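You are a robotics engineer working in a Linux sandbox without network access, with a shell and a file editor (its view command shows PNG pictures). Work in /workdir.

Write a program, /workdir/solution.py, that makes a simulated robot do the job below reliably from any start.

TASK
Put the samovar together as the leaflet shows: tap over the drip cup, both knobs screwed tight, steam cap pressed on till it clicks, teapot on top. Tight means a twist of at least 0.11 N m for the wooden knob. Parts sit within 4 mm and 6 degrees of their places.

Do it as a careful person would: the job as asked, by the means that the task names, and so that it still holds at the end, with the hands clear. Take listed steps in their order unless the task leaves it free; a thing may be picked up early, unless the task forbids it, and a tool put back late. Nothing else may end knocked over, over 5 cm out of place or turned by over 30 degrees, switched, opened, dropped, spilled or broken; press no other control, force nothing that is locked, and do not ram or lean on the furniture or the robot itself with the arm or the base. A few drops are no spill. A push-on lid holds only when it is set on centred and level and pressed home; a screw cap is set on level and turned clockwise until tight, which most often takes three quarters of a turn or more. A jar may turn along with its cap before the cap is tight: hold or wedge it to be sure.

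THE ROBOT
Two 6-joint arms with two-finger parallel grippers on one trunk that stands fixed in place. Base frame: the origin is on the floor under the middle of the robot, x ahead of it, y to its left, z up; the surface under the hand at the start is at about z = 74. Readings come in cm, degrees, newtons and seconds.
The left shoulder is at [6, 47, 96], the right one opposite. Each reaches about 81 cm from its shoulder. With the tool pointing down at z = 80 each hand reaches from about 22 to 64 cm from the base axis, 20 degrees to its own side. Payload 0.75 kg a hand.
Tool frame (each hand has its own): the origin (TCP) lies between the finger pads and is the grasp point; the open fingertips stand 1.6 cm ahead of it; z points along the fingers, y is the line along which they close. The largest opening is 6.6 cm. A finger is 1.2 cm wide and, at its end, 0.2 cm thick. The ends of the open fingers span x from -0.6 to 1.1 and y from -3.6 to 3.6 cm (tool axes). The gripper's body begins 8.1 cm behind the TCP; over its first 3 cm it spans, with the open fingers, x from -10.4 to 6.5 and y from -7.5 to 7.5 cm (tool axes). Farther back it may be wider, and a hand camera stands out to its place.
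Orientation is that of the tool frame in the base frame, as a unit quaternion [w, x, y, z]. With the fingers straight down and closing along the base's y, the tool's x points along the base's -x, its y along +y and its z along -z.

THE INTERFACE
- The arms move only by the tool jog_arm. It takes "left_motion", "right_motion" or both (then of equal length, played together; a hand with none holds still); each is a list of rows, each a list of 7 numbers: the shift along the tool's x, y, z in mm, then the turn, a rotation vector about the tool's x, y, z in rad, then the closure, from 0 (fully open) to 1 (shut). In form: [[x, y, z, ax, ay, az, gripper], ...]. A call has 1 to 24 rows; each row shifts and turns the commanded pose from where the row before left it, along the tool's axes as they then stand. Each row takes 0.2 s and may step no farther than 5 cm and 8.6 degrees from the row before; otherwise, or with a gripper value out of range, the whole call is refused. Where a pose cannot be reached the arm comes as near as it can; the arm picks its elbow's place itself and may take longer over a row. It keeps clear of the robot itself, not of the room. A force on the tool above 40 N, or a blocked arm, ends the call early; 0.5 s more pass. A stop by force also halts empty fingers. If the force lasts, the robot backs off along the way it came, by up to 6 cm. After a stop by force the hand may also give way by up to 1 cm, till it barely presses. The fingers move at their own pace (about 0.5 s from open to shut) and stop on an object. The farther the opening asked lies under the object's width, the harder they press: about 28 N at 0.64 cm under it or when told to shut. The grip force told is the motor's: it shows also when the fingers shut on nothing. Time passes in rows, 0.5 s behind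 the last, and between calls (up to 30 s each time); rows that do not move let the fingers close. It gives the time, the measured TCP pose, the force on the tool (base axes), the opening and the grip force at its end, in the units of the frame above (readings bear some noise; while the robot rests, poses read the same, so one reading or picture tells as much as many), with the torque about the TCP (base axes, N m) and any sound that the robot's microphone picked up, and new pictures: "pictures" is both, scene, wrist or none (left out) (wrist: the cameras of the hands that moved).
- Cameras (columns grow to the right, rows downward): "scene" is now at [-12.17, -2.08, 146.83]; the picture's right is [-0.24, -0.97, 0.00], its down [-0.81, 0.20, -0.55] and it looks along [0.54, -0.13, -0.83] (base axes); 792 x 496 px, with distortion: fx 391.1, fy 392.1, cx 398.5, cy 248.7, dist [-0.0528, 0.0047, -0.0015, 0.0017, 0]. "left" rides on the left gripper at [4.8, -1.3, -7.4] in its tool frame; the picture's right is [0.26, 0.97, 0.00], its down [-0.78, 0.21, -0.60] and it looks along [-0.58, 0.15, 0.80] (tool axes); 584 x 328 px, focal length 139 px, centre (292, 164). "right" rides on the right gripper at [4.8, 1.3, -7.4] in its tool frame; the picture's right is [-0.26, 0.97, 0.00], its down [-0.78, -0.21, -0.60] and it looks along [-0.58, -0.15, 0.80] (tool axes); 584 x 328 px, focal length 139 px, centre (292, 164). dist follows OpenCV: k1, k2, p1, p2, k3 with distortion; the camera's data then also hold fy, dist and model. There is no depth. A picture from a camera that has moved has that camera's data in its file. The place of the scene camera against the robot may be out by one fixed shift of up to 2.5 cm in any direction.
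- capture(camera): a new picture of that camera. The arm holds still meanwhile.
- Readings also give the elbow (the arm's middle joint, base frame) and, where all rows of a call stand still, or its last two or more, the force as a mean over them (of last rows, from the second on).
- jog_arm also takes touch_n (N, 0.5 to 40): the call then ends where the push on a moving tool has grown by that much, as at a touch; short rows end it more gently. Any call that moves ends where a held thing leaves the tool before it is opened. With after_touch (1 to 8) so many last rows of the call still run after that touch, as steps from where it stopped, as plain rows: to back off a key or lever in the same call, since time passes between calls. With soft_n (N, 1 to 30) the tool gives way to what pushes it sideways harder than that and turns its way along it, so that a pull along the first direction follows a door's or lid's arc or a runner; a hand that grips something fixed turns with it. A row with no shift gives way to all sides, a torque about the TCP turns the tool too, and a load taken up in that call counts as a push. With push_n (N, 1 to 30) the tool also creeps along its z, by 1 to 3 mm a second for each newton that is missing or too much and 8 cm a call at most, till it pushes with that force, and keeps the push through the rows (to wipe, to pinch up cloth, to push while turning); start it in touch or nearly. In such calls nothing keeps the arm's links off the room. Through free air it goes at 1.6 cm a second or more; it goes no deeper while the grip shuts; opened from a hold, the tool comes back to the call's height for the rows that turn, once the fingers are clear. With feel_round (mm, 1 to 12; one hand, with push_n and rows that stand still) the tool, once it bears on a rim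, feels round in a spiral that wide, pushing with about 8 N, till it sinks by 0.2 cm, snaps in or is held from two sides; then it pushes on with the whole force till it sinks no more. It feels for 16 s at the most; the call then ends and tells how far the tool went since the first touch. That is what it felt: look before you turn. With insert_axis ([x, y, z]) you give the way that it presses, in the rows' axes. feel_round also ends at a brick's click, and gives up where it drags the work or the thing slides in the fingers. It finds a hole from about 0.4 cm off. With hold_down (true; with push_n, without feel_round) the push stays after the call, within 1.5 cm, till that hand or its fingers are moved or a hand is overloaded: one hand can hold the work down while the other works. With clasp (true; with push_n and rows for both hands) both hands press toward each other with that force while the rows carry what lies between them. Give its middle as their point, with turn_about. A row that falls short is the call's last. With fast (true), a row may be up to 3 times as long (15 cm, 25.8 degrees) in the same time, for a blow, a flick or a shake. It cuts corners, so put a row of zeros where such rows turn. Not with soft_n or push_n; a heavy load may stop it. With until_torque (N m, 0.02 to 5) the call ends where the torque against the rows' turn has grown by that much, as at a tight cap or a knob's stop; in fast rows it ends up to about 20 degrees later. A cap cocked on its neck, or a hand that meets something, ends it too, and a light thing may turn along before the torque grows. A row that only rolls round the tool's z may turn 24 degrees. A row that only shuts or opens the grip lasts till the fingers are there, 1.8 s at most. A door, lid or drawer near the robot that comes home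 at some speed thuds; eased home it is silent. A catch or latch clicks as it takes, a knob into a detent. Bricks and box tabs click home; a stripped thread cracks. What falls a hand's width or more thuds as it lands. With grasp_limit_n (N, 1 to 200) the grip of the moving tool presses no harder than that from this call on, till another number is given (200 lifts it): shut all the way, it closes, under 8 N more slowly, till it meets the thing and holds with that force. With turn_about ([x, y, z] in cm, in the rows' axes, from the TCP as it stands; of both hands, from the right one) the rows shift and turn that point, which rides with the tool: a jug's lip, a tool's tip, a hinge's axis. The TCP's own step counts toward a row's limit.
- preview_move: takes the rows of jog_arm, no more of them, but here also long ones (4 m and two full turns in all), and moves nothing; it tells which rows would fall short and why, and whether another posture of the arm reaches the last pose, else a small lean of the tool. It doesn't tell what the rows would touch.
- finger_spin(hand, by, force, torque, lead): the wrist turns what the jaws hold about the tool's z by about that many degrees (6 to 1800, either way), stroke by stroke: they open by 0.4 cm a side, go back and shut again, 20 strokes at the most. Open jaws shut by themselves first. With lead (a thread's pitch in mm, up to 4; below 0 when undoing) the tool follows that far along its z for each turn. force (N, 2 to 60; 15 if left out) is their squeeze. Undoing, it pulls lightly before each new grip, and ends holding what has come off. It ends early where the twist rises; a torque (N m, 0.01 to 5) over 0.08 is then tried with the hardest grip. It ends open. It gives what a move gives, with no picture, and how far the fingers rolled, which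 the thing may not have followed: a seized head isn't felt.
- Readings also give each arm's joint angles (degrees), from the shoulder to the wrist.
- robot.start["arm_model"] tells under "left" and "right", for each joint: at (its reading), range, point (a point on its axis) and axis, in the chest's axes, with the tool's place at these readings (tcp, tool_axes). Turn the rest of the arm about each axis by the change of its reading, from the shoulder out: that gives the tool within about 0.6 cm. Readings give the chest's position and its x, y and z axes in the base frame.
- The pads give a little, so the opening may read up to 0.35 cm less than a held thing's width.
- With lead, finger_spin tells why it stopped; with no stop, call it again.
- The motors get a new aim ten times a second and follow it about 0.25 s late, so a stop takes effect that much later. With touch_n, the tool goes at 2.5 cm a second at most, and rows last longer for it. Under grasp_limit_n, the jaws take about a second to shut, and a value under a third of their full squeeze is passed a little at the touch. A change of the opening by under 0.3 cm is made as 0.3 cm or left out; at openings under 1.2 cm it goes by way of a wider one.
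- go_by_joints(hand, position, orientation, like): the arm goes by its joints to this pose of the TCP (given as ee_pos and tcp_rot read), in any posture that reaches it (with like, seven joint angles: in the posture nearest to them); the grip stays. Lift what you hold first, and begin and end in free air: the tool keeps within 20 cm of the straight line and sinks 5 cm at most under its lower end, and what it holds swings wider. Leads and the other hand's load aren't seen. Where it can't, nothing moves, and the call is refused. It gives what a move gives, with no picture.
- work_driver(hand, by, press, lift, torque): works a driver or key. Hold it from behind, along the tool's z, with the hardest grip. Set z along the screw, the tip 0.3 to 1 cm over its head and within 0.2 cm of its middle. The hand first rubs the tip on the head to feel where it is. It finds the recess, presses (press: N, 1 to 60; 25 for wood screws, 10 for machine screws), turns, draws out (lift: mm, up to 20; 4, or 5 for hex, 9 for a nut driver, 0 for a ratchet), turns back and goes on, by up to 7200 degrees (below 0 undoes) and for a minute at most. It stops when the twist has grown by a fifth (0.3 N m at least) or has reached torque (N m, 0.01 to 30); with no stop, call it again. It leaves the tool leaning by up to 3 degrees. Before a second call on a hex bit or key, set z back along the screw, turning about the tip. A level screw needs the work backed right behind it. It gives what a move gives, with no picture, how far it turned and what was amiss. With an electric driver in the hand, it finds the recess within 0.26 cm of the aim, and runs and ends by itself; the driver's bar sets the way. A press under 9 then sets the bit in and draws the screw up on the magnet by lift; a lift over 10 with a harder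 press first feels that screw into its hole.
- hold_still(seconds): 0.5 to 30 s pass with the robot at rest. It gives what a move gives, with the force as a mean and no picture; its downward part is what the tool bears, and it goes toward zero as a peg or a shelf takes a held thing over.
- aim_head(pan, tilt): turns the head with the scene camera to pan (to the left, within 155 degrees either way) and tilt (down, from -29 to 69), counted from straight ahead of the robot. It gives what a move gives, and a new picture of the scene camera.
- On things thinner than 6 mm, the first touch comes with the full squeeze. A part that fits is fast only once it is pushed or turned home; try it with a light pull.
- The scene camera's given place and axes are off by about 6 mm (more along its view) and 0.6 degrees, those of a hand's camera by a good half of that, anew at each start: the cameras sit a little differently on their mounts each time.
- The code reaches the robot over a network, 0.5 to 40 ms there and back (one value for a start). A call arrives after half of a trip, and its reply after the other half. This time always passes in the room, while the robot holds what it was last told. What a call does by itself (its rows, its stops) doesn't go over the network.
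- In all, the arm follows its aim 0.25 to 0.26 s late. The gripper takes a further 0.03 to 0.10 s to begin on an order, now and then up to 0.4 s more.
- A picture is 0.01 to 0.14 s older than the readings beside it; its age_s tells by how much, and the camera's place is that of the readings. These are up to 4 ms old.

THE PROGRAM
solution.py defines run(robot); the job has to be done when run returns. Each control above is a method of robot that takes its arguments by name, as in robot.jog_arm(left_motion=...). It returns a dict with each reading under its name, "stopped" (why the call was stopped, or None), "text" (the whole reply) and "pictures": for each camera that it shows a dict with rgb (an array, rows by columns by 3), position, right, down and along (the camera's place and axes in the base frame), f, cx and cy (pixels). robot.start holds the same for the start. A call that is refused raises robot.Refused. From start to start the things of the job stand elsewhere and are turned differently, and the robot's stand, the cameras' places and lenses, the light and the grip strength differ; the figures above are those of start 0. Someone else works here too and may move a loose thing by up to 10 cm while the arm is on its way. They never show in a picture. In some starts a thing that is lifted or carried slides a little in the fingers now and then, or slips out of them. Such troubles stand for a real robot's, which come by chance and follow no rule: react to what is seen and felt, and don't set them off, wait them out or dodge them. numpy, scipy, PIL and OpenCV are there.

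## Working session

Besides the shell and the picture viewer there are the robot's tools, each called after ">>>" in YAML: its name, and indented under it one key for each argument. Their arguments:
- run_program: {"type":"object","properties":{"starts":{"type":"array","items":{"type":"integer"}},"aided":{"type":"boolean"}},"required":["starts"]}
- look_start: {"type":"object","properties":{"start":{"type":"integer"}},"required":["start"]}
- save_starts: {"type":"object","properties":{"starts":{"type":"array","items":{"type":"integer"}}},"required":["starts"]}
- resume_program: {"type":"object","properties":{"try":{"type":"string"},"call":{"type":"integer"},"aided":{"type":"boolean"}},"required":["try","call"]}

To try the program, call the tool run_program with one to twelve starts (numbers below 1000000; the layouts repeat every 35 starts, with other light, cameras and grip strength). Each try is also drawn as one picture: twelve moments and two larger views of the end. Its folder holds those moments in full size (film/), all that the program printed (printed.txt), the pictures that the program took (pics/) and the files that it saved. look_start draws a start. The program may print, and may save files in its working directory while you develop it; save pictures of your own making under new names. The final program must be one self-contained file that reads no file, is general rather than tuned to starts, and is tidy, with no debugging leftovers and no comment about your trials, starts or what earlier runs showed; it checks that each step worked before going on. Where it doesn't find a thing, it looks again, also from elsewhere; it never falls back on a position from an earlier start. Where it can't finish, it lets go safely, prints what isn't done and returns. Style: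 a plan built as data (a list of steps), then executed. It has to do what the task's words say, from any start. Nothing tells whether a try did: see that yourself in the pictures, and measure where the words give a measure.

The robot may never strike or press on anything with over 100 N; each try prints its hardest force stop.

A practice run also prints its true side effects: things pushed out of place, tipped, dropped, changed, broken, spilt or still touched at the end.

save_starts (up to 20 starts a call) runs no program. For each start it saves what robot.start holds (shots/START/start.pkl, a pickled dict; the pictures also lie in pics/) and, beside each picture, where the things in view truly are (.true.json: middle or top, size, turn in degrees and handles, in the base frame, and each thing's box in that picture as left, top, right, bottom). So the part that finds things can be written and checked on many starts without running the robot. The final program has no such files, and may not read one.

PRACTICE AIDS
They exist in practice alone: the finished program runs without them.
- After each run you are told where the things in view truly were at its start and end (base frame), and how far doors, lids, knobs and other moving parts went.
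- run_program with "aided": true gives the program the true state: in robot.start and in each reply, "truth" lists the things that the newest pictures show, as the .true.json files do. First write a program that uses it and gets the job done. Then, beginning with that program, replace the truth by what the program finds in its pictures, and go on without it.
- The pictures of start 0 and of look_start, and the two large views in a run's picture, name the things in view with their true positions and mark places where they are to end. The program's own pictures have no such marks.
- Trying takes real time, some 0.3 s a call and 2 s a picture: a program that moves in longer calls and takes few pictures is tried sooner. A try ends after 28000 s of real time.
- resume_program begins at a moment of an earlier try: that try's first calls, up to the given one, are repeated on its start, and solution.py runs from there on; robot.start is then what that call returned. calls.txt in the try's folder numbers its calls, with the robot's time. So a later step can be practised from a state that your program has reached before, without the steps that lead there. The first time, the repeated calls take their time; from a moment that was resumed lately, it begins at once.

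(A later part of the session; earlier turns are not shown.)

```bash
cd /workdir; wc -l dev/src/*.py dev/*.py
```

```text
     9 dev/src/00_head.py
    63 dev/src/10_geometry.py
    68 dev/src/20_kinematics.py
    73 dev/src/30_marks.py
   158 dev/src/40_vision.py
   106 dev/src/50_parts.py
    38 dev/src/55_hand.py
   118 dev/src/60_belief.py
    69 dev/src/65_room.py
   151 dev/src/70_arm.py
    40 dev/src/75_grips.py
    22 dev/src/78_plan.py
    81 dev/src/80_rig.py
   196 dev/src/85_planner.py
   174 dev/src/90_hands.py
    58 dev/src/95_job.py
    21 dev/a1.py
    15 dev/a2.py
    13 dev/a3.py
    30 dev/a4.py
    11 dev/a5.py
     8 dev/a6.py
    26 dev/a7.py
    19 dev/aided.py
    91 dev/base0.py
     7 dev/c1.py
    22 dev/c2.py
    34 dev/c3.py
    31 dev/c4.py
    13 dev/c5.py
   109 dev/cal.py
     4 dev/calls.py
    48 dev/devhooks.py
    32 dev/e1.py
    37 dev/e2.py
    23 dev/e3.py
    46 dev/e4.py
    32 dev/e5.py
    38 dev/e6.py
    18 dev/e7.py
    36 dev/e8.py
     6 dev/e9.py
     3 dev/ed.py
    25 dev/f1.py
    17 dev/f2.py
    59 dev/f3.py
    15 dev/k1.py
     7 dev/k2.py
    28 dev/k3.py
    30 dev/lib.py
    12 dev/m1.py
    12 dev/m2.py
    11 dev/m3.py
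     6 dev/m4.py
     9 dev/m5.py
    13 dev/m6.py
    17 dev/mont.py
    39 dev/paper.py
    36 dev/pnp.py
    12 dev/s1.py
    20 dev/t1.py
    18 dev/t2.py
    21 dev/t3.py
    14 dev/views.py
  2618 total
```

```bash
cd /workdir/dev; cat src/00_head.py src/10_geometry.py src/20_kinematics.py src/30_marks.py src/40_vision.py
```

```text
import itertools
from collections import namedtuple

import cv2
import numpy as np
from numpy.linalg import inv, norm
from scipy.spatial.transform import Rotation


# ---------------------------------------------------------------- geometry
# Lengths are in cm. A pose is a 4 x 4 matrix; most helpers also take stacks of them.

X, Y, Z = np.eye(3)


def turn(axis, degrees):
    """The pose that turns about an axis through the origin."""
    degrees = np.asarray(degrees, float)
    vectors = np.radians(degrees).reshape(-1, 1) * axis
    out = np.tile(np.eye(4), (len(vectors), 1, 1))
    out[:, :3, :3] = Rotation.from_rotvec(vectors).as_matrix()
    return out.reshape(degrees.shape + (4, 4))


def shift(*vector):
    out = np.eye(4)
    out[:3, 3] = np.hstack(vector)
    return out


def apply(pose, points):
    return points @ np.swapaxes(pose[..., :3, :3], -1, -2) + pose[..., None, :3, 3]


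def nudge(pose, step):
    """Shift a pose by step[:3] and turn it about its origin by step[3:] (rad), in base axes."""
    out = pose.copy()
    out[:3, :3] = Rotation.from_rotvec(step[3:]).as_matrix() @ pose[:3, :3]
    out[:3, 3] += step[:3]
    return out


def between(start, end):
    """The step that nudges start to end."""
    spin = Rotation.from_matrix(end[:3, :3] @ start[:3, :3].T).as_rotvec()
    return np.r_[end[:3, 3] - start[:3, 3], spin]


def unit(vectors):
    return vectors / np.maximum(norm(vectors, axis=-1, keepdims=True), 1e-9)


def wrap(degrees):
    return (degrees + 180) % 360 - 180


def heading(vector):
    return np.degrees(np.arctan2(vector[..., 1], vector[..., 0]))


def lean(pose):
    """Degrees between a pose's z and the vertical."""
    return np.degrees(np.arccos(np.clip(pose[2, 2], -1, 1)))


def spread(across, up, tilt, yaw):
    """The covariance of a nudge, from its standard deviations in cm and degrees."""
    return np.diag(np.r_[across, across, up, np.radians([tilt, tilt, yaw])] ** 2)


def raised(poses, height):
    return shift(0, 0, height) @ poses
# ---------------------------------------------------------------- kinematics
# Joint angles are in degrees, counted alike for both arms.

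HANDS = ('left', 'right')
SHOULDERS = {'left': np.array([6, 47, 96.]), 'right': np.array([6, -47, 96.])}
READING_SIGNS = {'left': np.array([-1, 1, 1, -1, 1, -1]), 'right': np.ones(6)}
JOINT_AXES = np.array([Z, Y, Y, Z, Y, Z])
UPPER_ARM, FOREARM, HAND_LENGTH = np.array([5.955, 0, 30]), 30, 19.97
LINKS = [shift(0, 0, 0), shift(0, 0, 0), shift(UPPER_ARM), shift(0, 0, FOREARM), shift(0, 0, 0), shift(0, 0, 0)]
LOWEST, HIGHEST = np.array([-100, -70, 22, -100, 12, -165]), np.array([100, 66, 165, 100, 120, 165])
JOINT_SWEEP = np.array([.9, .9, .7, .3, .35, .15])  # cm of the hand for a degree
DOWN = np.diag([-1., 1, -1, 1])


def chain(hand, joints):
    """The frames of the six joints and of the tool."""
    frames = [shift(SHOULDERS[hand])]
    for k, (link, axis) in enumerate(zip(LINKS, JOINT_AXES)):
        frames.append(frames[-1] @ link @ turn(axis, joints[..., k]))
    return frames[1:] + [frames[-1] @ shift(0, 0, HAND_LENGTH)]


def jacobian(frames):
    """The tool's nudge for one degree of each joint."""
    axes = np.array([frame[:3, :3] @ axis for frame, axis in zip(frames, JOINT_AXES)])
    levers = frames[-1][:3, 3] - np.array([frame[:3, 3] for frame in frames[:6]])
    return np.radians(np.hstack([np.cross(axes, levers), axes]).T)


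def solve(hand, tools):
    """Joint angles for tool poses, elbow up; a pose out of reach gets a straight arm."""
    wrist = tools[..., :3, 3] - HAND_LENGTH * tools[..., :3, 2] - SHOULDERS[hand]
    upper, crook = norm(UPPER_ARM), np.arctan2(UPPER_ARM[0], UPPER_ARM[2])
    bend = np.arccos(np.clip(((wrist ** 2).sum(-1) - upper ** 2 - FOREARM ** 2) / (2 * upper * FOREARM), -1, 1))
    pitch = (np.arctan2(norm(wrist[..., :2], axis=-1), wrist[..., 2]) - crook
             - np.arctan2(FOREARM * np.sin(bend), upper + FOREARM * np.cos(bend)))
    waist, shoulder, elbow = heading(wrist), np.degrees(pitch), np.degrees(bend + crook)
    rest = turn(Y, -shoulder - elbow) @ turn(Z, -waist) @ tools
    return np.stack([waist, shoulder, elbow, heading(rest[..., :2, 2]), np.degrees(np.arccos(np.clip(rest[..., 2, 2], -1, 1))),
                     heading(rest[..., 2, :2] * [-1, 1])], -1)


def torques(hand, joints, load):
    """What the arm's weight and a load (N) at the tool put on each joint, in N m."""
    frames = chain(hand, joints)
    weights = [(2, 8.85), (3, 7.65), (6, 2.45 + load)]
    return np.stack([sum(weight * np.cross(frames[at][..., :3, 3] - frames[k][..., :3, 3], frames[k][..., :3, :3] @ axis)[..., 2]
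                         for at, weight in weights if at > k) for k, axis in enumerate(JOINT_AXES)], -1) / 100


def leeway(joints):
    """Degrees to the nearest limit of the working range."""
    return np.minimum(joints - LOWEST, HIGHEST - joints).min(-1)


def read_pose(reply, hand):
    pose = shift(reply[hand + '_ee_pos'])
    pose[:3, :3] = Rotation.from_quat(np.roll(reply[hand + '_tcp_rot'], -1)).as_matrix()
    return pose


def read_joints(reply, hand):
    """The joint readings, made finer by the tool's pose, which is told with more digits."""
    joints = np.delete(reply[hand + '_joint angles'], 2) * READING_SIGNS[hand]
    frames, weights = chain(hand, joints), np.array([200, 200, 200, 1500, 1500, 1500])
    slopes = jacobian(frames) * weights[:, None]
    miss = between(frames[-1], read_pose(reply, hand)) * weights
    return joints + np.linalg.solve(slopes.T @ slopes + 900 * np.eye(6), slopes.T @ miss)
# ---------------------------------------------------------------- marks
# A mark is a run of points on a part's edge. Each row holds a point, the edge's direction, the way
# outward across it, the side from which it shows, and the tint in which the inside exceeds the outside.

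BRIGHT, DARK, WARM, COOL, BROWN, LINE, GLINT = range(7)
TINTS = np.array([[.4, .4, .2], [-.2, -.6, -.2], [.9, -.4, -.5], [-.9, .4, .5], [.5, -1, 0], [.4, .4, .2], [-.3, -.3, -.4]])


def mark(points, along, outward, facing, tint):
    columns = [np.broadcast_to(column, points.shape) for column in (points, along, outward, facing)]
    return np.hstack(columns + [np.full((len(points), 1), tint)])


def ring(radius, z, tint, side=0, at=(0, 0)):
    """A level circle, seen all round (side 0) or only on its near (1) or far (-1) side."""
    angles = np.linspace(0, 2 * np.pi, int(16 + 10 * radius), endpoint=False)
    out = np.c_[np.cos(angles), np.sin(angles), 0 * angles]
    return mark(out * radius + [*at, z], np.cross(Z, out), out, side * out if side else Z, tint)


def line(start, end, outward, tint, facing=(0, 0, 0), pitch=.4):
    start, end = np.array(start, float), np.array(end, float)
    count = int(np.ceil(norm(end - start) / pitch)) + 1
    points = np.linspace(start, end, count + 2)[1:-1]
    return mark(points, unit(end - start), np.array(outward, float), np.array(facing, float), tint)


def outline(profile, tint, eye, frame=np.eye(4), ends=True):
    """The outline of a body turned from (radius, z) points, rising, about the z of frame."""
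    eye = apply(inv(frame), eye[None])[0]
    rows, faces = [np.zeros((0, 13))], [(0, -1)]
    for (r0, z0), (r1, z1) in zip(profile, profile[1:]):
        flare = (r1 - r0) / (z1 - z0)
        faces.append((1, -flare))
        cosine = (r0 + flare * (eye[2] - z0)) / max(np.hypot(*eye[:2]), 1e-6)
        if abs(cosine) < .97:
            for angle in np.arctan2(eye[1], eye[0]) + np.array([1, -1]) * np.arccos(cosine):
                out = np.array([np.cos(angle), np.sin(angle), 0])
                rows.append(line(out * r0 + Z * z0, out * r1 + Z * z1, out - flare * Z, tint, pitch=.2 + r0 / 12))
    faces.append((0, 1))
    for (radius, z), below, above in list(zip(profile, faces, faces[1:]))[slice(None) if ends else slice(1, -1)]:
        if below[0] * above[1] > below[1] * above[0]:
            edge = ring(radius, z, tint)
            normals = [unit(edge[:, 6:9] * out + Z * up) for out, up in (below, above)]
            shown = [((eye - edge[:, :3]) * normal).sum(1) > 0 for normal in normals]
            edge[:, 6:9], edge[:, 9:12] = normals[0] + normals[1], 0
            rows.append(edge[shown[0] != shown[1]])
    rows = np.vstack(rows)
    rows[:, :12] = (rows[:, :12].reshape(-1, 3) @ frame[:3, :3].T).reshape(-1, 12)
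    rows[:, :3] += frame[:3, 3]
    return rows


def rod(start, end, radius, tint, eye):
    """The two flanks of a round rod."""
    start, end = np.array(start, float), np.array(end, float)
    side = unit(np.cross(end - start, eye - start))
    return np.vstack([line(start + radius * out, end + radius * out, out, tint) for out in (side, -side)])


def hidden(points, eye, drums):
    """Which points lie behind or in upright drums (x, y, radius, bottom, top) as seen from eye."""
    out = np.zeros(len(points), bool)
    ray = eye - points
    rise = np.where(abs(ray[:, 2]) < 1e-6, 1e-6, ray[:, 2])
    flat = np.maximum((ray[:, :2] ** 2).sum(1), 1e-9)
    for x, y, radius, bottom, top in drums:
        cuts = (np.array([[bottom], [top]]) - points[:, 2]) / rise
        first, last = np.maximum(cuts.min(0), 0), np.minimum(cuts.max(0), 1)
        offset = points[:, :2] - (x, y)
        nearest = np.clip(-(offset * ray[:, :2]).sum(1) / flat, first, np.maximum(first, last))
        out |= (first < last) & (norm(offset + nearest[:, None] * ray[:, :2], axis=1) < radius)
    return out
# ---------------------------------------------------------------- vision

ROUNDS = ((5, 1.5), (3, 1.), (2, .7), (1.5, .7), (1.5, .7))  # pixels of reach and blur in each round of a fit


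class Picture:
    """A camera's picture with the camera's pose (x right, y down, z along)."""

    def __init__(self, data, pose=None):
        self.rgb = np.asarray(data['rgb'], np.float32)
        self.focal = np.array([data['f'], data.get('fy', data['f'])])
        self.centre = np.array([data['cx'], data['cy']], float)
        self.dist = np.array(data.get('dist', np.zeros(5)), float)
        if pose is None:
            pose = np.eye(4)
            pose[:3, :3] = Rotation.from_matrix(np.c_[data['right'], data['down'], data['along']]).as_matrix()
            pose[:3, 3] = data['position']
        self.pose = pose
        self.free = np.ones(self.rgb.shape[:2], np.uint8)
        self.blurred = {}

    def project(self, points):
        local = (points - self.pose[:3, 3]) @ self.pose[:3, :3]
        flat = local[..., :2] / np.maximum(local[..., 2:], .05)
        if self.dist.any():
            k1, k2, p1, p2, k3 = self.dist
            x, y = np.moveaxis(np.clip(flat, -2, 2), -1, 0)
            square = x * x + y * y
            gain = 1 + square * (k1 + square * (k2 + square * k3))
            flat = np.stack([x * gain + 2 * p1 * x * y + p2 * (square + 2 * x * x),
                             y * gain + 2 * p2 * x * y + p1 * (square + 2 * y * y)], -1)
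        return flat * self.focal + self.centre - .5

    def on_level(self, pixels, z):
        """Where the rays through pixels meet the level z."""
        pixels = np.asarray(pixels, float).reshape(-1, 1, 2)
        flat = cv2.undistortPoints((pixels + .5 - self.centre) / self.focal, np.eye(3), self.dist)[:, 0]
        rays = np.c_[flat, np.ones(len(flat))] @ self.pose[:3, :3].T
        return self.pose[:3, 3] + rays * (z - self.pose[2, 3]) / np.minimum(rays[:, 2:], -1e-3)

    def sees(self, pixels):
        height, width = self.free.shape
        column, row = np.moveaxis(np.rint(np.clip(pixels, -9, 9999)).astype(int), -1, 0)
        inside = (column > 1) & (column < width - 2) & (row > 1) & (row < height - 2)
        return inside & (self.free[row * inside, column * inside] > 0)

    def colours(self, pixels, blur):
        if blur not in self.blurred:
            self.blurred[blur] = cv2.GaussianBlur(self.rgb, (0, 0), blur)
        grid = pixels.reshape(-1, pixels.shape[-2], 2).astype(np.float32)
        pieces = [cv2.remap(self.blurred[blur], grid[i:i + 30000], None, cv2.INTER_LINEAR,
                            borderMode=cv2.BORDER_REPLICATE) for i in range(0, len(grid), 30000)]
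        return np.vstack(pieces).reshape(pixels.shape[:-1] + (3,))

    def response(self, pixels, normals, tints, blur):
        """How strongly the picture shows each mark at pixels (mark, trial, 2)."""
        reach = normals[:, None] * max(blur, .9)
        weights = TINTS[tints][:, None]
        inner, outer = ((self.colours(pixels + sign * reach, blur) * weights).sum(-1) for sign in (-1, 1))
        out = inner - outer
        thin = tints >= LINE
        if thin.any():
            inner, middle, outer = ((self.colours(pixels[thin] + k * reach[thin], blur) * weights[thin]).sum(-1)
                                    for k in (-1.7, 0, 1.7))
            out[thin] = (inner + outer - 2 * middle - .5 * abs(inner - outer)) * blur * 1.5
        return out


def placed_marks(picture, shape, pose, screens=()):
    """A shape's marks that should show: base points, pixels, outward normals in the picture and tints."""
    eye = apply(inv(pose), picture.pose[None, :3, 3])[0]
    marks = shape.marks(eye)
    marks = marks[((eye - marks[:, :3]) * marks[:, 9:12]).sum(1) >= 0]
    marks = marks[~hidden(marks[:, :3], eye, shape.opaque)]
    points = apply(pose, marks[:, :3])
    pixels = picture.project(points)
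    keep = picture.sees(pixels)
    for other, other_pose in screens:
        back = inv(other_pose)
        keep &= ~hidden(apply(back, points), apply(back, picture.pose[None, :3, 3])[0], other.screen)
    marks, points, pixels = marks[keep], points[keep], pixels[keep]
    along, outward = (picture.project(points + .02 * marks[:, k:k + 3] @ pose[:3, :3].T) - pixels for k in (3, 6))
    normals = unit(along[:, ::-1] * [1, -1])
    normals *= np.where((normals * outward).sum(1) < 0, -1, 1)[:, None]
    return points, pixels, normals, marks[:, 12].astype(int)


def edge_offsets(picture, pixels, normals, tints, reach, blur):
    """How far along its normal each mark's edge lies, in pixels, and how plain it is (0 to 1)."""
    trials = np.arange(-reach - .5, reach + .6, .5)
    strength = picture.response(pixels[:, None] + normals[:, None] * trials[:, None], normals, tints, blur)
    peak = (strength[:, 1:-1] >= strength[:, :-2]) & (strength[:, 1:-1] > strength[:, 2:])
    merit = np.where(peak, strength[:, 1:-1], 0) * np.exp(-(trials[1:-1] / reach) ** 2)
    best = merit.argmax(1) + 1
    before, top, after = (strength[np.arange(len(best)), best + k] for k in (-1, 0, 1))
    offsets = trials[best] + .25 * np.clip((before - after) / np.minimum(before - 2 * top + after, -1e-6), -2, 2)
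    return offsets, np.clip((top - 3) / 9, 0, 1) * (merit.max(1) > 0)


def pixel_slopes(picture, points, normals, origin):
    """How each mark moves along its normal for a nudge of the part about origin."""
    pixels = picture.project(points)
    slopes = np.stack([((picture.project(points + .01 * axis) - pixels) * normals).sum(1) / .01
                       for axis in np.eye(3)], 1)
    return np.hstack([slopes, np.cross(points - origin, slopes)])


def refine(picture, shape, pose, prior, doubt, screens=(), rounds=ROUNDS):
    """Fit a shape to the picture's edges, starting at pose and held by a prior with covariance doubt.

    Returns the pose, the picture's information about it, the share of marks found and their number.
    """
    stiffness = inv(doubt)
    for reach, blur in rounds:
        points, pixels, normals, tints = placed_marks(picture, shape, pose, screens)
        if len(points) < 8:
            return pose, np.zeros((6, 6)), 0., 0
        offsets, plain = edge_offsets(picture, pixels, normals, tints, reach, blur)
        slopes = pixel_slopes(picture, points, normals, pose[:3, 3])
        pull, step, misses = between(pose, prior), np.zeros(6), offsets * .4
        for _ in range(5):
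            weights = plain / (1 + (misses / (.3 * reach)) ** 2) ** 2 / (.5 + .1 * reach ** 2)
            information = slopes.T * weights @ slopes
            step = np.linalg.solve(information + stiffness, slopes.T * weights @ offsets + stiffness @ pull)
            misses = offsets - slopes @ step
        pose = nudge(pose, step)
    found = plain * np.exp(-(misses / .8) ** 2)
    return pose, information, found.mean(), len(points)


def best_turn(picture, shape, pose, swing, screens=()):
    """The pose, turned about its own axis by up to swing (rad), whose marks show best."""
    points, _, normals, tints = placed_marks(picture, shape, pose, screens)
    turns = pose @ turn(Z, np.degrees(np.linspace(-swing, swing, 2 * int(swing * shape.radius / .15) + 3)))
    pixels = picture.project(np.swapaxes(apply(turns @ inv(pose), points), 0, 1))
    return turns[(np.tanh(picture.response(pixels, normals, tints, 1.) / 20) * picture.sees(pixels)).sum(0).argmax()]


def search(picture, shape, guess, span, yaws=(0,), screens=(), depths=(-.9, 0, .9), count=5):
    """The best few poses of a shape among shifts across the view within span of guess, turns and depths."""
    sight = guess[:3, 3] + shape.height * guess[:3, 2] - picture.pose[:3, 3]
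    pitch = 1.6 * norm(sight) / picture.focal[0]
    steps = np.arange(-np.ceil(span / pitch), np.ceil(span / pitch) + 1) * pitch
    across = unit(np.cross(picture.pose[:3, 1], sight))
    shifts = (steps[:, None, None] * across + steps[:, None] * np.cross(unit(sight), across)).reshape(-1, 3)
    found = []
    for yaw, depth in itertools.product(yaws, depths):
        pose = nudge(guess, np.r_[depth * unit(sight), 0, 0, np.radians(yaw)])
        points, _, normals, tints = placed_marks(picture, shape, pose, screens)
        if len(points) < 8:
            continue
        pick = slice(None, None, len(points) // 120 + 1)
        pixels = picture.project(points[pick, None] + shifts)
        merit = np.tanh(picture.response(pixels, normals[pick], tints[pick], 1.5) / 20) * picture.sees(pixels)
        merit = merit.mean(0).reshape(len(steps), -1).astype(np.float32)
        peaks = np.flatnonzero(merit == cv2.dilate(merit, np.ones((5, 5))))
        found += [(merit.flat[k], shift(shifts[k]) @ pose) for k in peaks[np.argsort(-merit.flat[peaks])[:3]]]
    return [pose for _, pose in sorted(found, key=lambda item: -item[0])[:count]]
```

```bash
cd /workdir/dev; cat src/50_parts.py src/55_hand.py src/60_belief.py src/65_room.py
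```

```text
# ---------------------------------------------------------------- parts
# A part's origin is the middle of its underside. The tap, the drip cup and the steam nipple lie toward -y.

STUDS = [(6.2, 0), (-6.2, 0)]
NIPPLE = (0, -5.8)
SOCKET = (0, -12.25)


class Shape:
    """What a part looks like (marks, opaque drums) and what room it takes (solid drums, with a bore)."""

    def __init__(self, height, edges, solid, opaque=(), outlines=lambda eye: [], screen=None):
        self.height = height
        self.edges = edges
        self.outlines = outlines
        self.opaque = opaque
        self.solid = np.array([(*drum, -9)[:6] for drum in solid], float)
        self.screen = screen or [(x, y, radius + .1, low, high) for x, y, radius, low, high, _ in self.solid]
        self.radius = (np.hypot(*self.solid[:, :2].T) + self.solid[:, 2]).max()

    def marks(self, eye):
        return np.vstack(self.edges + self.outlines(eye))


def plate_edges():
    sides = [turn(Z, angle)[:3, :3] for angle in (0, 90, 180, 270)]
    return ([line(side @ [-6, 6, 1.68], side @ [6, 6, 1.68], side @ Y, WARM) for side in sides[:2] + sides[3:]]
            + [line([s * 2.4, -6, 1.68], [s * 6, -6, 1.68], -Y, WARM) for s in (1, -1)]
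            + [line([s * 2.04, -7, 1.32], [s * 2.04, -12.5, 1.32], s * X, WARM) for s in (1, -1)])


def key_outline(eye):
    bow = [(.8, 3.05), (1.6, 4.33), (1.46, 5.64), (0, 6.3)]
    rows = [outline([(.45, 0), (.6, 2.4), (.9, 2.45), (.9, 2.75)], WARM, eye)]
    for side, face, ((x0, z0), (x1, z1)) in itertools.product((1, -1), (Y, -Y), zip(bow, bow[1:])):
        start, end = np.array([side * x0, 0, z0]) + .27 * face, np.array([side * x1, 0, z1]) + .27 * face
        rim = unit(np.array([side * (z1 - z0), 0, x0 - x1]))
        if (eye - start) @ rim * ((eye - start) @ face) < 0:
            rows.append(line(start, end, rim + face, WARM, pitch=.25))
    return rows


def knob_outline(eye):
    rows = outline([(1.03, 0), (1.02, 1.15), (1.25, 1.6), (1.26, 3.05), (.68, 3.6)], BROWN, eye)
    rows[rows[:, 2] < .1, 12] = WARM
    return [rows]


def teapot_outline(eye):
    body = [(2.6, .3), (3.1, 1.2), (4.02, 2.4), (4.4, 3.7), (4.29, 5), (3.69, 6.1), (2.7, 7.)]
    rods = [((4.7, 3.6), (5.9, 4.4), .65), ((6.5, 5.6), (7.2, 7.2), .42), ((-4.2, 6.), (-5.8, 6.3), .38),
            ((-6.6, 4.2), (-6.8, 5.4), .38)]
    return [outline(body, BRIGHT, eye, ends=False)] + [rod([x0, 0, z0], [x1, 0, z1], radius, BRIGHT, eye)
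                                                        for (x0, z0), (x1, z1), radius in rods]


FOOT = Shape(
    6.2, plate_edges() + [ring(4.25, 6.2, WARM, -1), ring(4.2, 6.2, BRIGHT, 1), ring(3.6, 6.2, DARK),
                          ring(2.66, 3.02, WARM, at=(0, -15.15))],
    [(0, 0, 4.25, 3.8, 6.2, 3.55), (0, 0, 4.25, 1.7, 3.8, 2.8), (0, 0, 6.3, 0, 1.7), (0, -8, 2.4, .8, 1.4),
     (0, -11.5, 2.4, .8, 1.4), (0, -15.15, 2.7, 0, 3.1)] + [(x, y, 2.2, 0, 1.7) for x in (-4.4, 4.4) for y in (-4.4, 4.4)],
    opaque=[(0, 0, 3.4, 1.8, 6.1), (0, 0, 4.1, 1.8, 5.5), (0, -15.15, 2.3, 1.5, 2.8)])
PAN = Shape(
    2., [ring(2.6, 2, BRIGHT), ring(2.39, 2, DARK), ring(.53, 2, BRIGHT)],
    [(0, 0, 2.6, 0, 2, 2.35), (0, 0, 2.6, 0, .25), (0, 0, .55, 0, 2)], screen=[(0, 0, 2.7, 0, 2)])
GRATE = Shape(
    2.8, [ring(3.35, .3, DARK, -1), ring(3.35, 0, DARK, 1)],
    [(0, 0, 3.35, 0, .35), (0, 0, .6, 0, 2.8)], opaque=[(0, 0, .7, 0, 2.8)])
URN = Shape(
    17.8, [ring(8.05, 12.96, WARM, -1), ring(7.45, 12.96, DARK), ring(2.47, 17.8, BRIGHT), ring(2.1, 17.8, DARK),
           ring(1.16, 6.5, WARM, at=SOCKET), ring(.67, 6.5, DARK, at=SOCKET)],
    [(0, 0, 8.4, 4, 13), (0, 0, 6.8, 1.5, 4), (0, 0, 3.4, 0, 1.5), (0, 0, 2.4, 13, 17.8, 2.1), (0, -9.5, 1.2, 4, 5.6),
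     (*SOCKET, 1.15, 3.5, 6.5), (0, -14.4, 1, 2, 5.5)]
    + [(s * x, y, 1.3, 7.5, top) for s in (1, -1) for x, top in ((9.4, 9.5), (11.3, 11.4)) for y in (-2.2, 0, 2.2)],
    opaque=[(0, 0, 2.05, 3, 17.7), (0, 0, 7.3, 2, 12.8), (0, 0, 8., 5, 11.5)],
    outlines=lambda eye: [rod([s * 11.63, -2.2, 10.47], [s * 11.63, 2.2, 10.47], .87, WARM, eye) for s in (1, -1)])
KEY = Shape(
    6.3, [], [(0, 0, .6, 0, 2.4), (0, 0, .9, 2.4, 2.8)] + [(x, 0, .35, 3 + abs(x), 6.3 - abs(x) / 2) for x in np.arange(-1.25, 1.3, .5)],
    opaque=[(0, 0, .8, 2.5, 2.7)], outlines=key_outline, screen=[(0, 0, .9, 0, 3), (0, 0, 1.6, 3, 6.3)])
LID = Shape(
    3.4, [ring(8.1, .9, WARM), ring(7.56, 1, LINE), ring(3.97, 1, LINE), ring(2.55, 3.4, DARK), ring(.27, 1.84, DARK, at=NIPPLE)],
    [(0, 0, 8.1, 0, 1, 2.55), (0, 0, 2.95, 1, 3.4, 2.55), (*NIPPLE, .5, 1, 1.9)] + [(*at, .3, 1, 1.7) for at in STUDS],
    opaque=[(0, 0, 2.45, 1, 3.3), (0, 0, 2.9, 1.1, 2.9)],
    outlines=lambda eye: [outline([(.29, 1.), (.29, 1.75)], COOL, eye, shift(at, 0)) for at in STUDS])
KNOB = Shape(
    3.6, [ring(1.05, .13, GLINT, 1)], [(0, 0, 1.05, 0, 1.3), (0, 0, 1.25, 1.3, 3.6)],
    opaque=[(0, 0, .95, .05, 1.6), (0, 0, 1.18, 1.65, 3.05)], outlines=knob_outline)
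CAP = Shape(
    2.1, [ring(.95, 1.59, BRIGHT, 1)], [(0, 0, .95, 0, 2.1)],
    outlines=lambda eye: [outline([(.92, 0), (.95, 1.59), (.43, 2.1)], WARM, eye)])
CROWN = Shape(
    4.5, [ring(4.25, 4.5, WARM), ring(2.57, 3.19, DARK)],
    [(0, 0, 4.25, 3.2, 4.5, 4.05), (0, 0, 4.25, 2.8, 3.2, 2.55), (0, 0, 2.9, 0, 2.8, 2.55)],
    screen=[(0, 0, 4.35, 2.8, 4.5), (0, 0, 3, 0, 2.8)])
TEAPOT = Shape(
    7.9, [ring(2.65, 7.9, BRIGHT, -1), ring(2.24, 7.9, DARK)],
    [(0, 0, 4.4, 2, 5.4), (0, 0, 3.4, 0, 2), (0, 0, 3.7, 5.4, 6.3), (0, 0, 2.7, 6.3, 7.9, 2.24), (5.3, 0, 1, 2.5, 4.5),
     (7, 0, 1.2, 4, 7.4), (-4.6, 0, .9, 2.4, 6.7), (-6.2, 0, 1, 2.8, 6.7)],
    opaque=[(0, 0, 2.15, 1, 7.7), (0, 0, 4., 2.5, 5.2)], outlines=teapot_outline)
TEAPOT_LID = Shape(
    3.3, [ring(2.8, .7, BRIGHT, -1), ring(2.8, .6, BRIGHT, 1), ring(2.59, .87, LINE, 1)],
    [(0, 0, 2.1, 0, .6), (0, 0, 2.8, .6, 1), (0, 0, 1.8, 1, 1.5), (0, 0, .78, 1.5, 3.3)], opaque=[(0, 0, .8, 1.5, 3.3)])
BLOCK = Shape(
    2.2, [line(side @ [-a, b, 2.2], side @ [a, b, 2.2], side @ Y, WARM, -side @ Y)
          for side, a, b in [(turn(Z, angle)[:3, :3], *((3, 2), (2, 3))[angle // 90 % 2]) for angle in (0, 90, 180, 270)]],
    [(x, 0, 2.5, 0, 2.2) for x in (-1.3, 1.3)])
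# ---------------------------------------------------------------- the hand
# A finger's y is counted from its pad.

TABLE, WIDEST = 74., 6.6
PAD = np.array([.15, 0, .8])
FINGER_SECTIONS = [(1.45, -.35, .7, .3), (1., -.5, .8, .5), (.4, -.75, .95, .75), (-.4, -1, 1.15, 1.1),
                   (-1.5, -1.4, 1.4, 1.5), (-2.9, -1.9, 1.7, 2), (-4.7, -2.6, 2.7, 2.6), (-6.8, -2.6, 2.6, 2.6)]
FINGER_HULLS = [[(x, y, z) for z, xs, ys in part for x in xs for y in ys] for part in (
    [(1.65, (-.35, .7), (0, .3)), (-3.6, (-2.2, 1.85), (.4, 2.2))],
    [(-3.6, (-2.2, 1.85), (.4, 2.2)), (-4.6, (-2.7, 2.8), (.5, 2.7)), (-7, (-2.8, 2.6), (.5, 2.7))])]


def finger_shape(hand):
    """The edges that the open fingers show to their hand's camera."""
    edges = []
    for side in (1, -1):
        lines = [((-.42, .07, 1.3), (-2.64, .67, -5), (-1, -1, 0)), ((.71, .43, 1.45), (1.25, 1.33, -.9), (1, 1, .5))]
        if side == (1 if hand == 'left' else -1):
            lines.append(((.4, -.02, 1.58), (-.25, .03, 1.68), (0, -1, 1)))
        for start, end, outward in np.array(lines):
            start, end = (np.array([start, end]) + Y * WIDEST / 2) * [1, side, 1]
            edges.append(line(start, end, outward * [1, side, 1], DARK, pitch=.15))
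    return Shape(0, edges, [(0, 0, 0, 0, 0)])


def hand_balls(opening):
    """Balls (x, y, z, radius) in the tool's frame that cover the fingers and the gripper."""
    balls = [(x, side * (opening + thick) / 2, z, thick / 2) for z, back, front, thick in FINGER_SECTIONS
             for x in np.linspace(back + thick / 2, front - thick / 2, 3) for side in (1, -1)]
    balls += [(x, y, -10, 2.4) for x in (-8.5, -5.3, -2, 1.3, 4.6) for y in (-5.8, -2, 2, 5.8)]
    return np.array(balls + [(4.8, 0, -8.2, 2.6), (0, 0, -14, 5), (0, 0, -19, 5)])


def arm_balls(hand, joints, balls):
    """Middles and radii of the balls that ride on the tool and of those that cover the forearm."""
    frames = chain(hand, joints)
    forearm = apply(frames[2], np.outer(np.linspace(0, FOREARM, 7), Z))
    return np.concatenate([apply(frames[-1], balls[:, :3]), forearm], -2), np.r_[balls[:, 3], [5] * 7]
# ---------------------------------------------------------------- belief

# An arm's flaws: lasting and passing joint errors (degrees), give under its own weight and
# under a newton of load, and errors of its mount and links.
FLAWS = np.r_[1, 1, 1, 1.8, 1.8, 2.2, .12, .12, .12, .2, .2, .2, .1, .1, .4, .015, .02, .08, .12, .12, .12, .15, .12, .12]
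LASTING, PASSING, GIVE, BUILD = slice(0, 6), slice(6, 12), slice(12, 18), slice(18, 24)


class Belief:
    """A Kalman filter over the arms' flaws and the poses of things, each of which may ride on another."""

    def __init__(self):
        self.doubt = np.zeros((0, 0))
        self.slots, self.parents, self.offsets, self.joints = {}, {}, {}, {}
        self.flaws = {hand: np.zeros(len(FLAWS)) for hand in HANDS}
        self.loads = dict.fromkeys(HANDS, 0.)
        for hand in HANDS:
            self.reserve(hand, np.diag(FLAWS ** 2))

    def reserve(self, name, doubt):
        if name not in self.slots:
            self.slots[name] = slice(len(self.doubt), len(self.doubt) + len(doubt))
            self.doubt = np.pad(self.doubt, (0, len(doubt)))
        slot = self.slots[name]
        self.doubt[slot] = self.doubt[:, slot] = 0
        self.doubt[slot, slot] = doubt

    def enter(self, name, offset, doubt, parent=None):
        self.reserve(name, doubt)
        self.parents[name], self.offsets[name] = parent, offset

    def loosen(self, name, doubt):
        self.doubt[self.slots[name], self.slots[name]] += doubt

    def read(self, hand, joints):
        """Take new joint readings; the passing errors fade with the way gone."""
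        way = abs(joints - self.joints.get(hand, joints))
        kept = np.exp(-(way + way.mean()) / 25)
        rows = np.arange(len(self.doubt))[self.slots[hand]][PASSING]
        self.doubt[rows] *= kept[:, None]
        self.doubt[:, rows] *= kept
        self.doubt[rows, rows] += (1 - kept ** 2) * FLAWS[PASSING] ** 2
        self.flaws[hand][PASSING] *= kept
        self.joints[hand] = joints

    def tool(self, hand, joints):
        """The true pose of the tool at these readings, and its nudge for each flaw."""
        flaws = self.flaws[hand]
        frames = chain(hand, joints + flaws[LASTING] + flaws[PASSING])
        turns, lever = jacobian(frames), frames[-1][:3, 3] - SHOULDERS[hand]
        give = (turns * -turns[2] / [1, .3, .3, 1, .15, 1])[:, [1, 2, 4]]
        give = np.hstack([give, give * self.loads[hand]])
        build = np.zeros((6, 6))
        build[:3] = np.c_[np.eye(3), np.radians(np.cross(X, lever)), frames[1][:3, 2], frames[2][:3, 2]]
        build[3, 3] = np.radians(1)
        return nudge(frames[-1], give @ flaws[GIVE] + build @ flaws[BUILD]), np.hstack([turns, turns, give, build])

    def readings_for(self, hand, tool):
        """The joint readings at which the tool truly has this pose."""
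        errors, wanted = self.flaws[hand][LASTING] + self.flaws[hand][PASSING], tool
        for _ in range(3):
            joints = solve(hand, wanted) - errors
            wanted = nudge(chain(hand, joints + errors)[-1], between(self.tool(hand, joints)[0], tool))
        return joints

    def pose(self, name):
        if name is None:
            return np.eye(4)
        if name in HANDS:
            return self.tool(name, self.joints[name])[0]
        return self.pose(self.parents[name]) @ self.offsets[name]

    def slopes(self, name, origin):
        """How the state's errors move a thing, as a nudge about origin."""
        if name is None:
            return np.zeros((6, len(self.doubt)))
        if name in HANDS:
            out, (pose, own) = self.slopes(None, origin), self.tool(name, self.joints[name])
        else:
            parent = self.pose(self.parents[name])
            out, pose = self.slopes(self.parents[name], origin), parent @ self.offsets[name]
            own = np.kron(np.eye(2), parent[:3, :3])
        out[:, self.slots[name]] += np.vstack([own[:3] + np.cross(own[3:].T, origin - pose[:3, 3]).T, own[3:]])
        return out

    def relation(self, name, other):
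        """The slopes of a thing's pose against another's, and its doubt."""
        origin = self.pose(name)[:3, 3]
        slopes = self.slopes(name, origin) - self.slopes(other, origin)
        return slopes, slopes @ self.doubt @ slopes.T

    def hang(self, name, parent):
        """Let a thing ride on another from now on."""
        frame, change = self.pose(parent), np.eye(len(self.doubt))
        change[self.slots[name]] = np.kron(np.eye(2), frame[:3, :3].T) @ self.relation(name, parent)[0]
        self.doubt = change @ self.doubt @ change.T
        self.offsets[name], self.parents[name] = inv(frame) @ self.pose(name), parent

    def learn(self, name, other, information, pull):
        """Take a measurement of a thing against another, as its information and that times the nudge found."""
        slopes, doubt = self.relation(name, other)
        gain = self.doubt @ slopes.T @ inv(np.eye(6) + information @ doubt)
        self.doubt = self.doubt - gain @ information @ slopes @ self.doubt
        self.doubt = (self.doubt + self.doubt.T) / 2
        change = gain @ pull
        for hand in HANDS:
            self.flaws[hand] += change[self.slots[hand]]
        for thing, offset in self.offsets.items():
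            self.offsets[thing] = nudge(offset, change[self.slots[thing]])

    def gauge(self, name, other, point, way, by, error):
        """Take it as known, within error, that a point of a thing lies farther along a way than believed."""
        slopes = np.r_[way, np.cross(point - self.pose(name)[:3, 3], way)] / error
        self.learn(name, other, np.outer(slopes, slopes), slopes * by / error)

    def pin(self, name, other, pose, doubt):
        """Take it as known, within doubt, that a thing has this pose while the other is where it is believed."""
        self.learn(name, other, inv(doubt), inv(doubt) @ between(self.pose(name), pose))
# ---------------------------------------------------------------- room

PLATFORM_FRONT, PLATFORM_TOP = 19., 84.


def shape_gaps(shape, points):
    """Distances from points in a shape's own frame to its solid."""
    x, y, radius, bottom, top, bore = shape.solid.T
    reach = np.hypot(points[..., :1] - x, points[..., 1:2] - y)
    out = np.maximum(reach - radius, bore - reach)
    up = np.maximum(points[..., 2:] - top, bottom - points[..., 2:])
    return np.where((out > 0) & (up > 0), np.hypot(out, up), np.maximum(out, up)).min(-1)


def shape_balls(shape):
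    """Balls on the rims and walls of a shape's drums."""
    return np.array([(x + (radius - .2) * np.cos(angle), y + (radius - .2) * np.sin(angle), z, .2)
                     for x, y, radius, bottom, top, _ in shape.solid
                     for angle in np.linspace(0, 2 * np.pi, int(3 + 2.5 * radius), endpoint=False)
                     for z in np.linspace(bottom + .2, top - .2, int(1.7 + (top - bottom) / 3))])


def clearance(points, radii, things, fixtures=True, enough=4.):
    """The least gap from each set of balls to things (shape, pose) and to the table and the robot's platform."""
    gaps = np.full(points.shape[:-1], 99.)
    if fixtures:
        ahead, above = points[..., 0] - PLATFORM_FRONT, points[..., 2] - PLATFORM_TOP
        gaps = np.minimum(points[..., 2] - TABLE, np.maximum(ahead, above))
    for shape, pose in things:
        middle = pose[:3, 3] + pose[:3, 2] * shape.height / 2
        near = norm(points - middle, axis=-1) < np.hypot(shape.radius, shape.height / 2) + radii + enough
        if near.any():
            gaps[near] = np.minimum(gaps[near], shape_gaps(shape, apply(inv(pose), points[near])))
    return np.minimum((gaps - radii).min(-1), enough)


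def find_path(hand, start, goal, balls, things):
    """Joint corners from start to goal that keep the arm, and the balls on its tool, clear of things."""
    def room(joints):
        return clearance(*arm_balls(hand, joints, balls), things)

    def lifted(joints):
        tool = chain(hand, joints)[-1]
        inward = unit((SHOULDERS[hand] - tool[:3, 3]) * [1, 1, 0])
        tools = [shift(inward * back + Z * up) @ tool for up in (0, 4, 8, 13, 19, 26) for back in (0, 4, 10, 18)]
        return [corner for corner in solve(hand, np.array(tools[1:])) if leeway(corner) > -3]

    def shortfall(a, b):
        key = a.tobytes() + b.tobytes()
        if key not in known:
            joints = np.linspace(a, b, int(abs((b - a) * JOINT_SWEEP).sum() / 1.5) + 2)
            tools = chain(hand, joints)[-1][:, :3, 3]
            needed = np.min([gap + .3 * norm(tools - end, axis=1) for gap, end in ends] + [[2.5] * len(tools)], 0)
            known[key] = max((needed - room(joints)).max(), 0)
        return known[key]

    known = {}
    ends = [(min(room(joints), 2.5) - .3, chain(hand, joints)[-1][:3, 3]) for joints in (start, goal)]
    paths = [[start] + first + second + [goal] for first in [[]] + [[corner] for corner in lifted(start)]
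             for second in [[]] + [[corner] for corner in lifted(goal)]]
    paths.sort(key=lambda path: norm(np.diff(path, axis=0) * JOINT_SWEEP, axis=1).sum() + 3 * len(path))
    best, least = None, .7
    for path in paths:
        legs = [(path[0], path[1]), (path[-2], path[-1])] + list(zip(path[1:-2], path[2:-1]))
        if all(shortfall(*leg) < least for leg in legs):
            best, least = path, max(shortfall(*leg) for leg in legs)
            if least == 0:
                break
    return best
```

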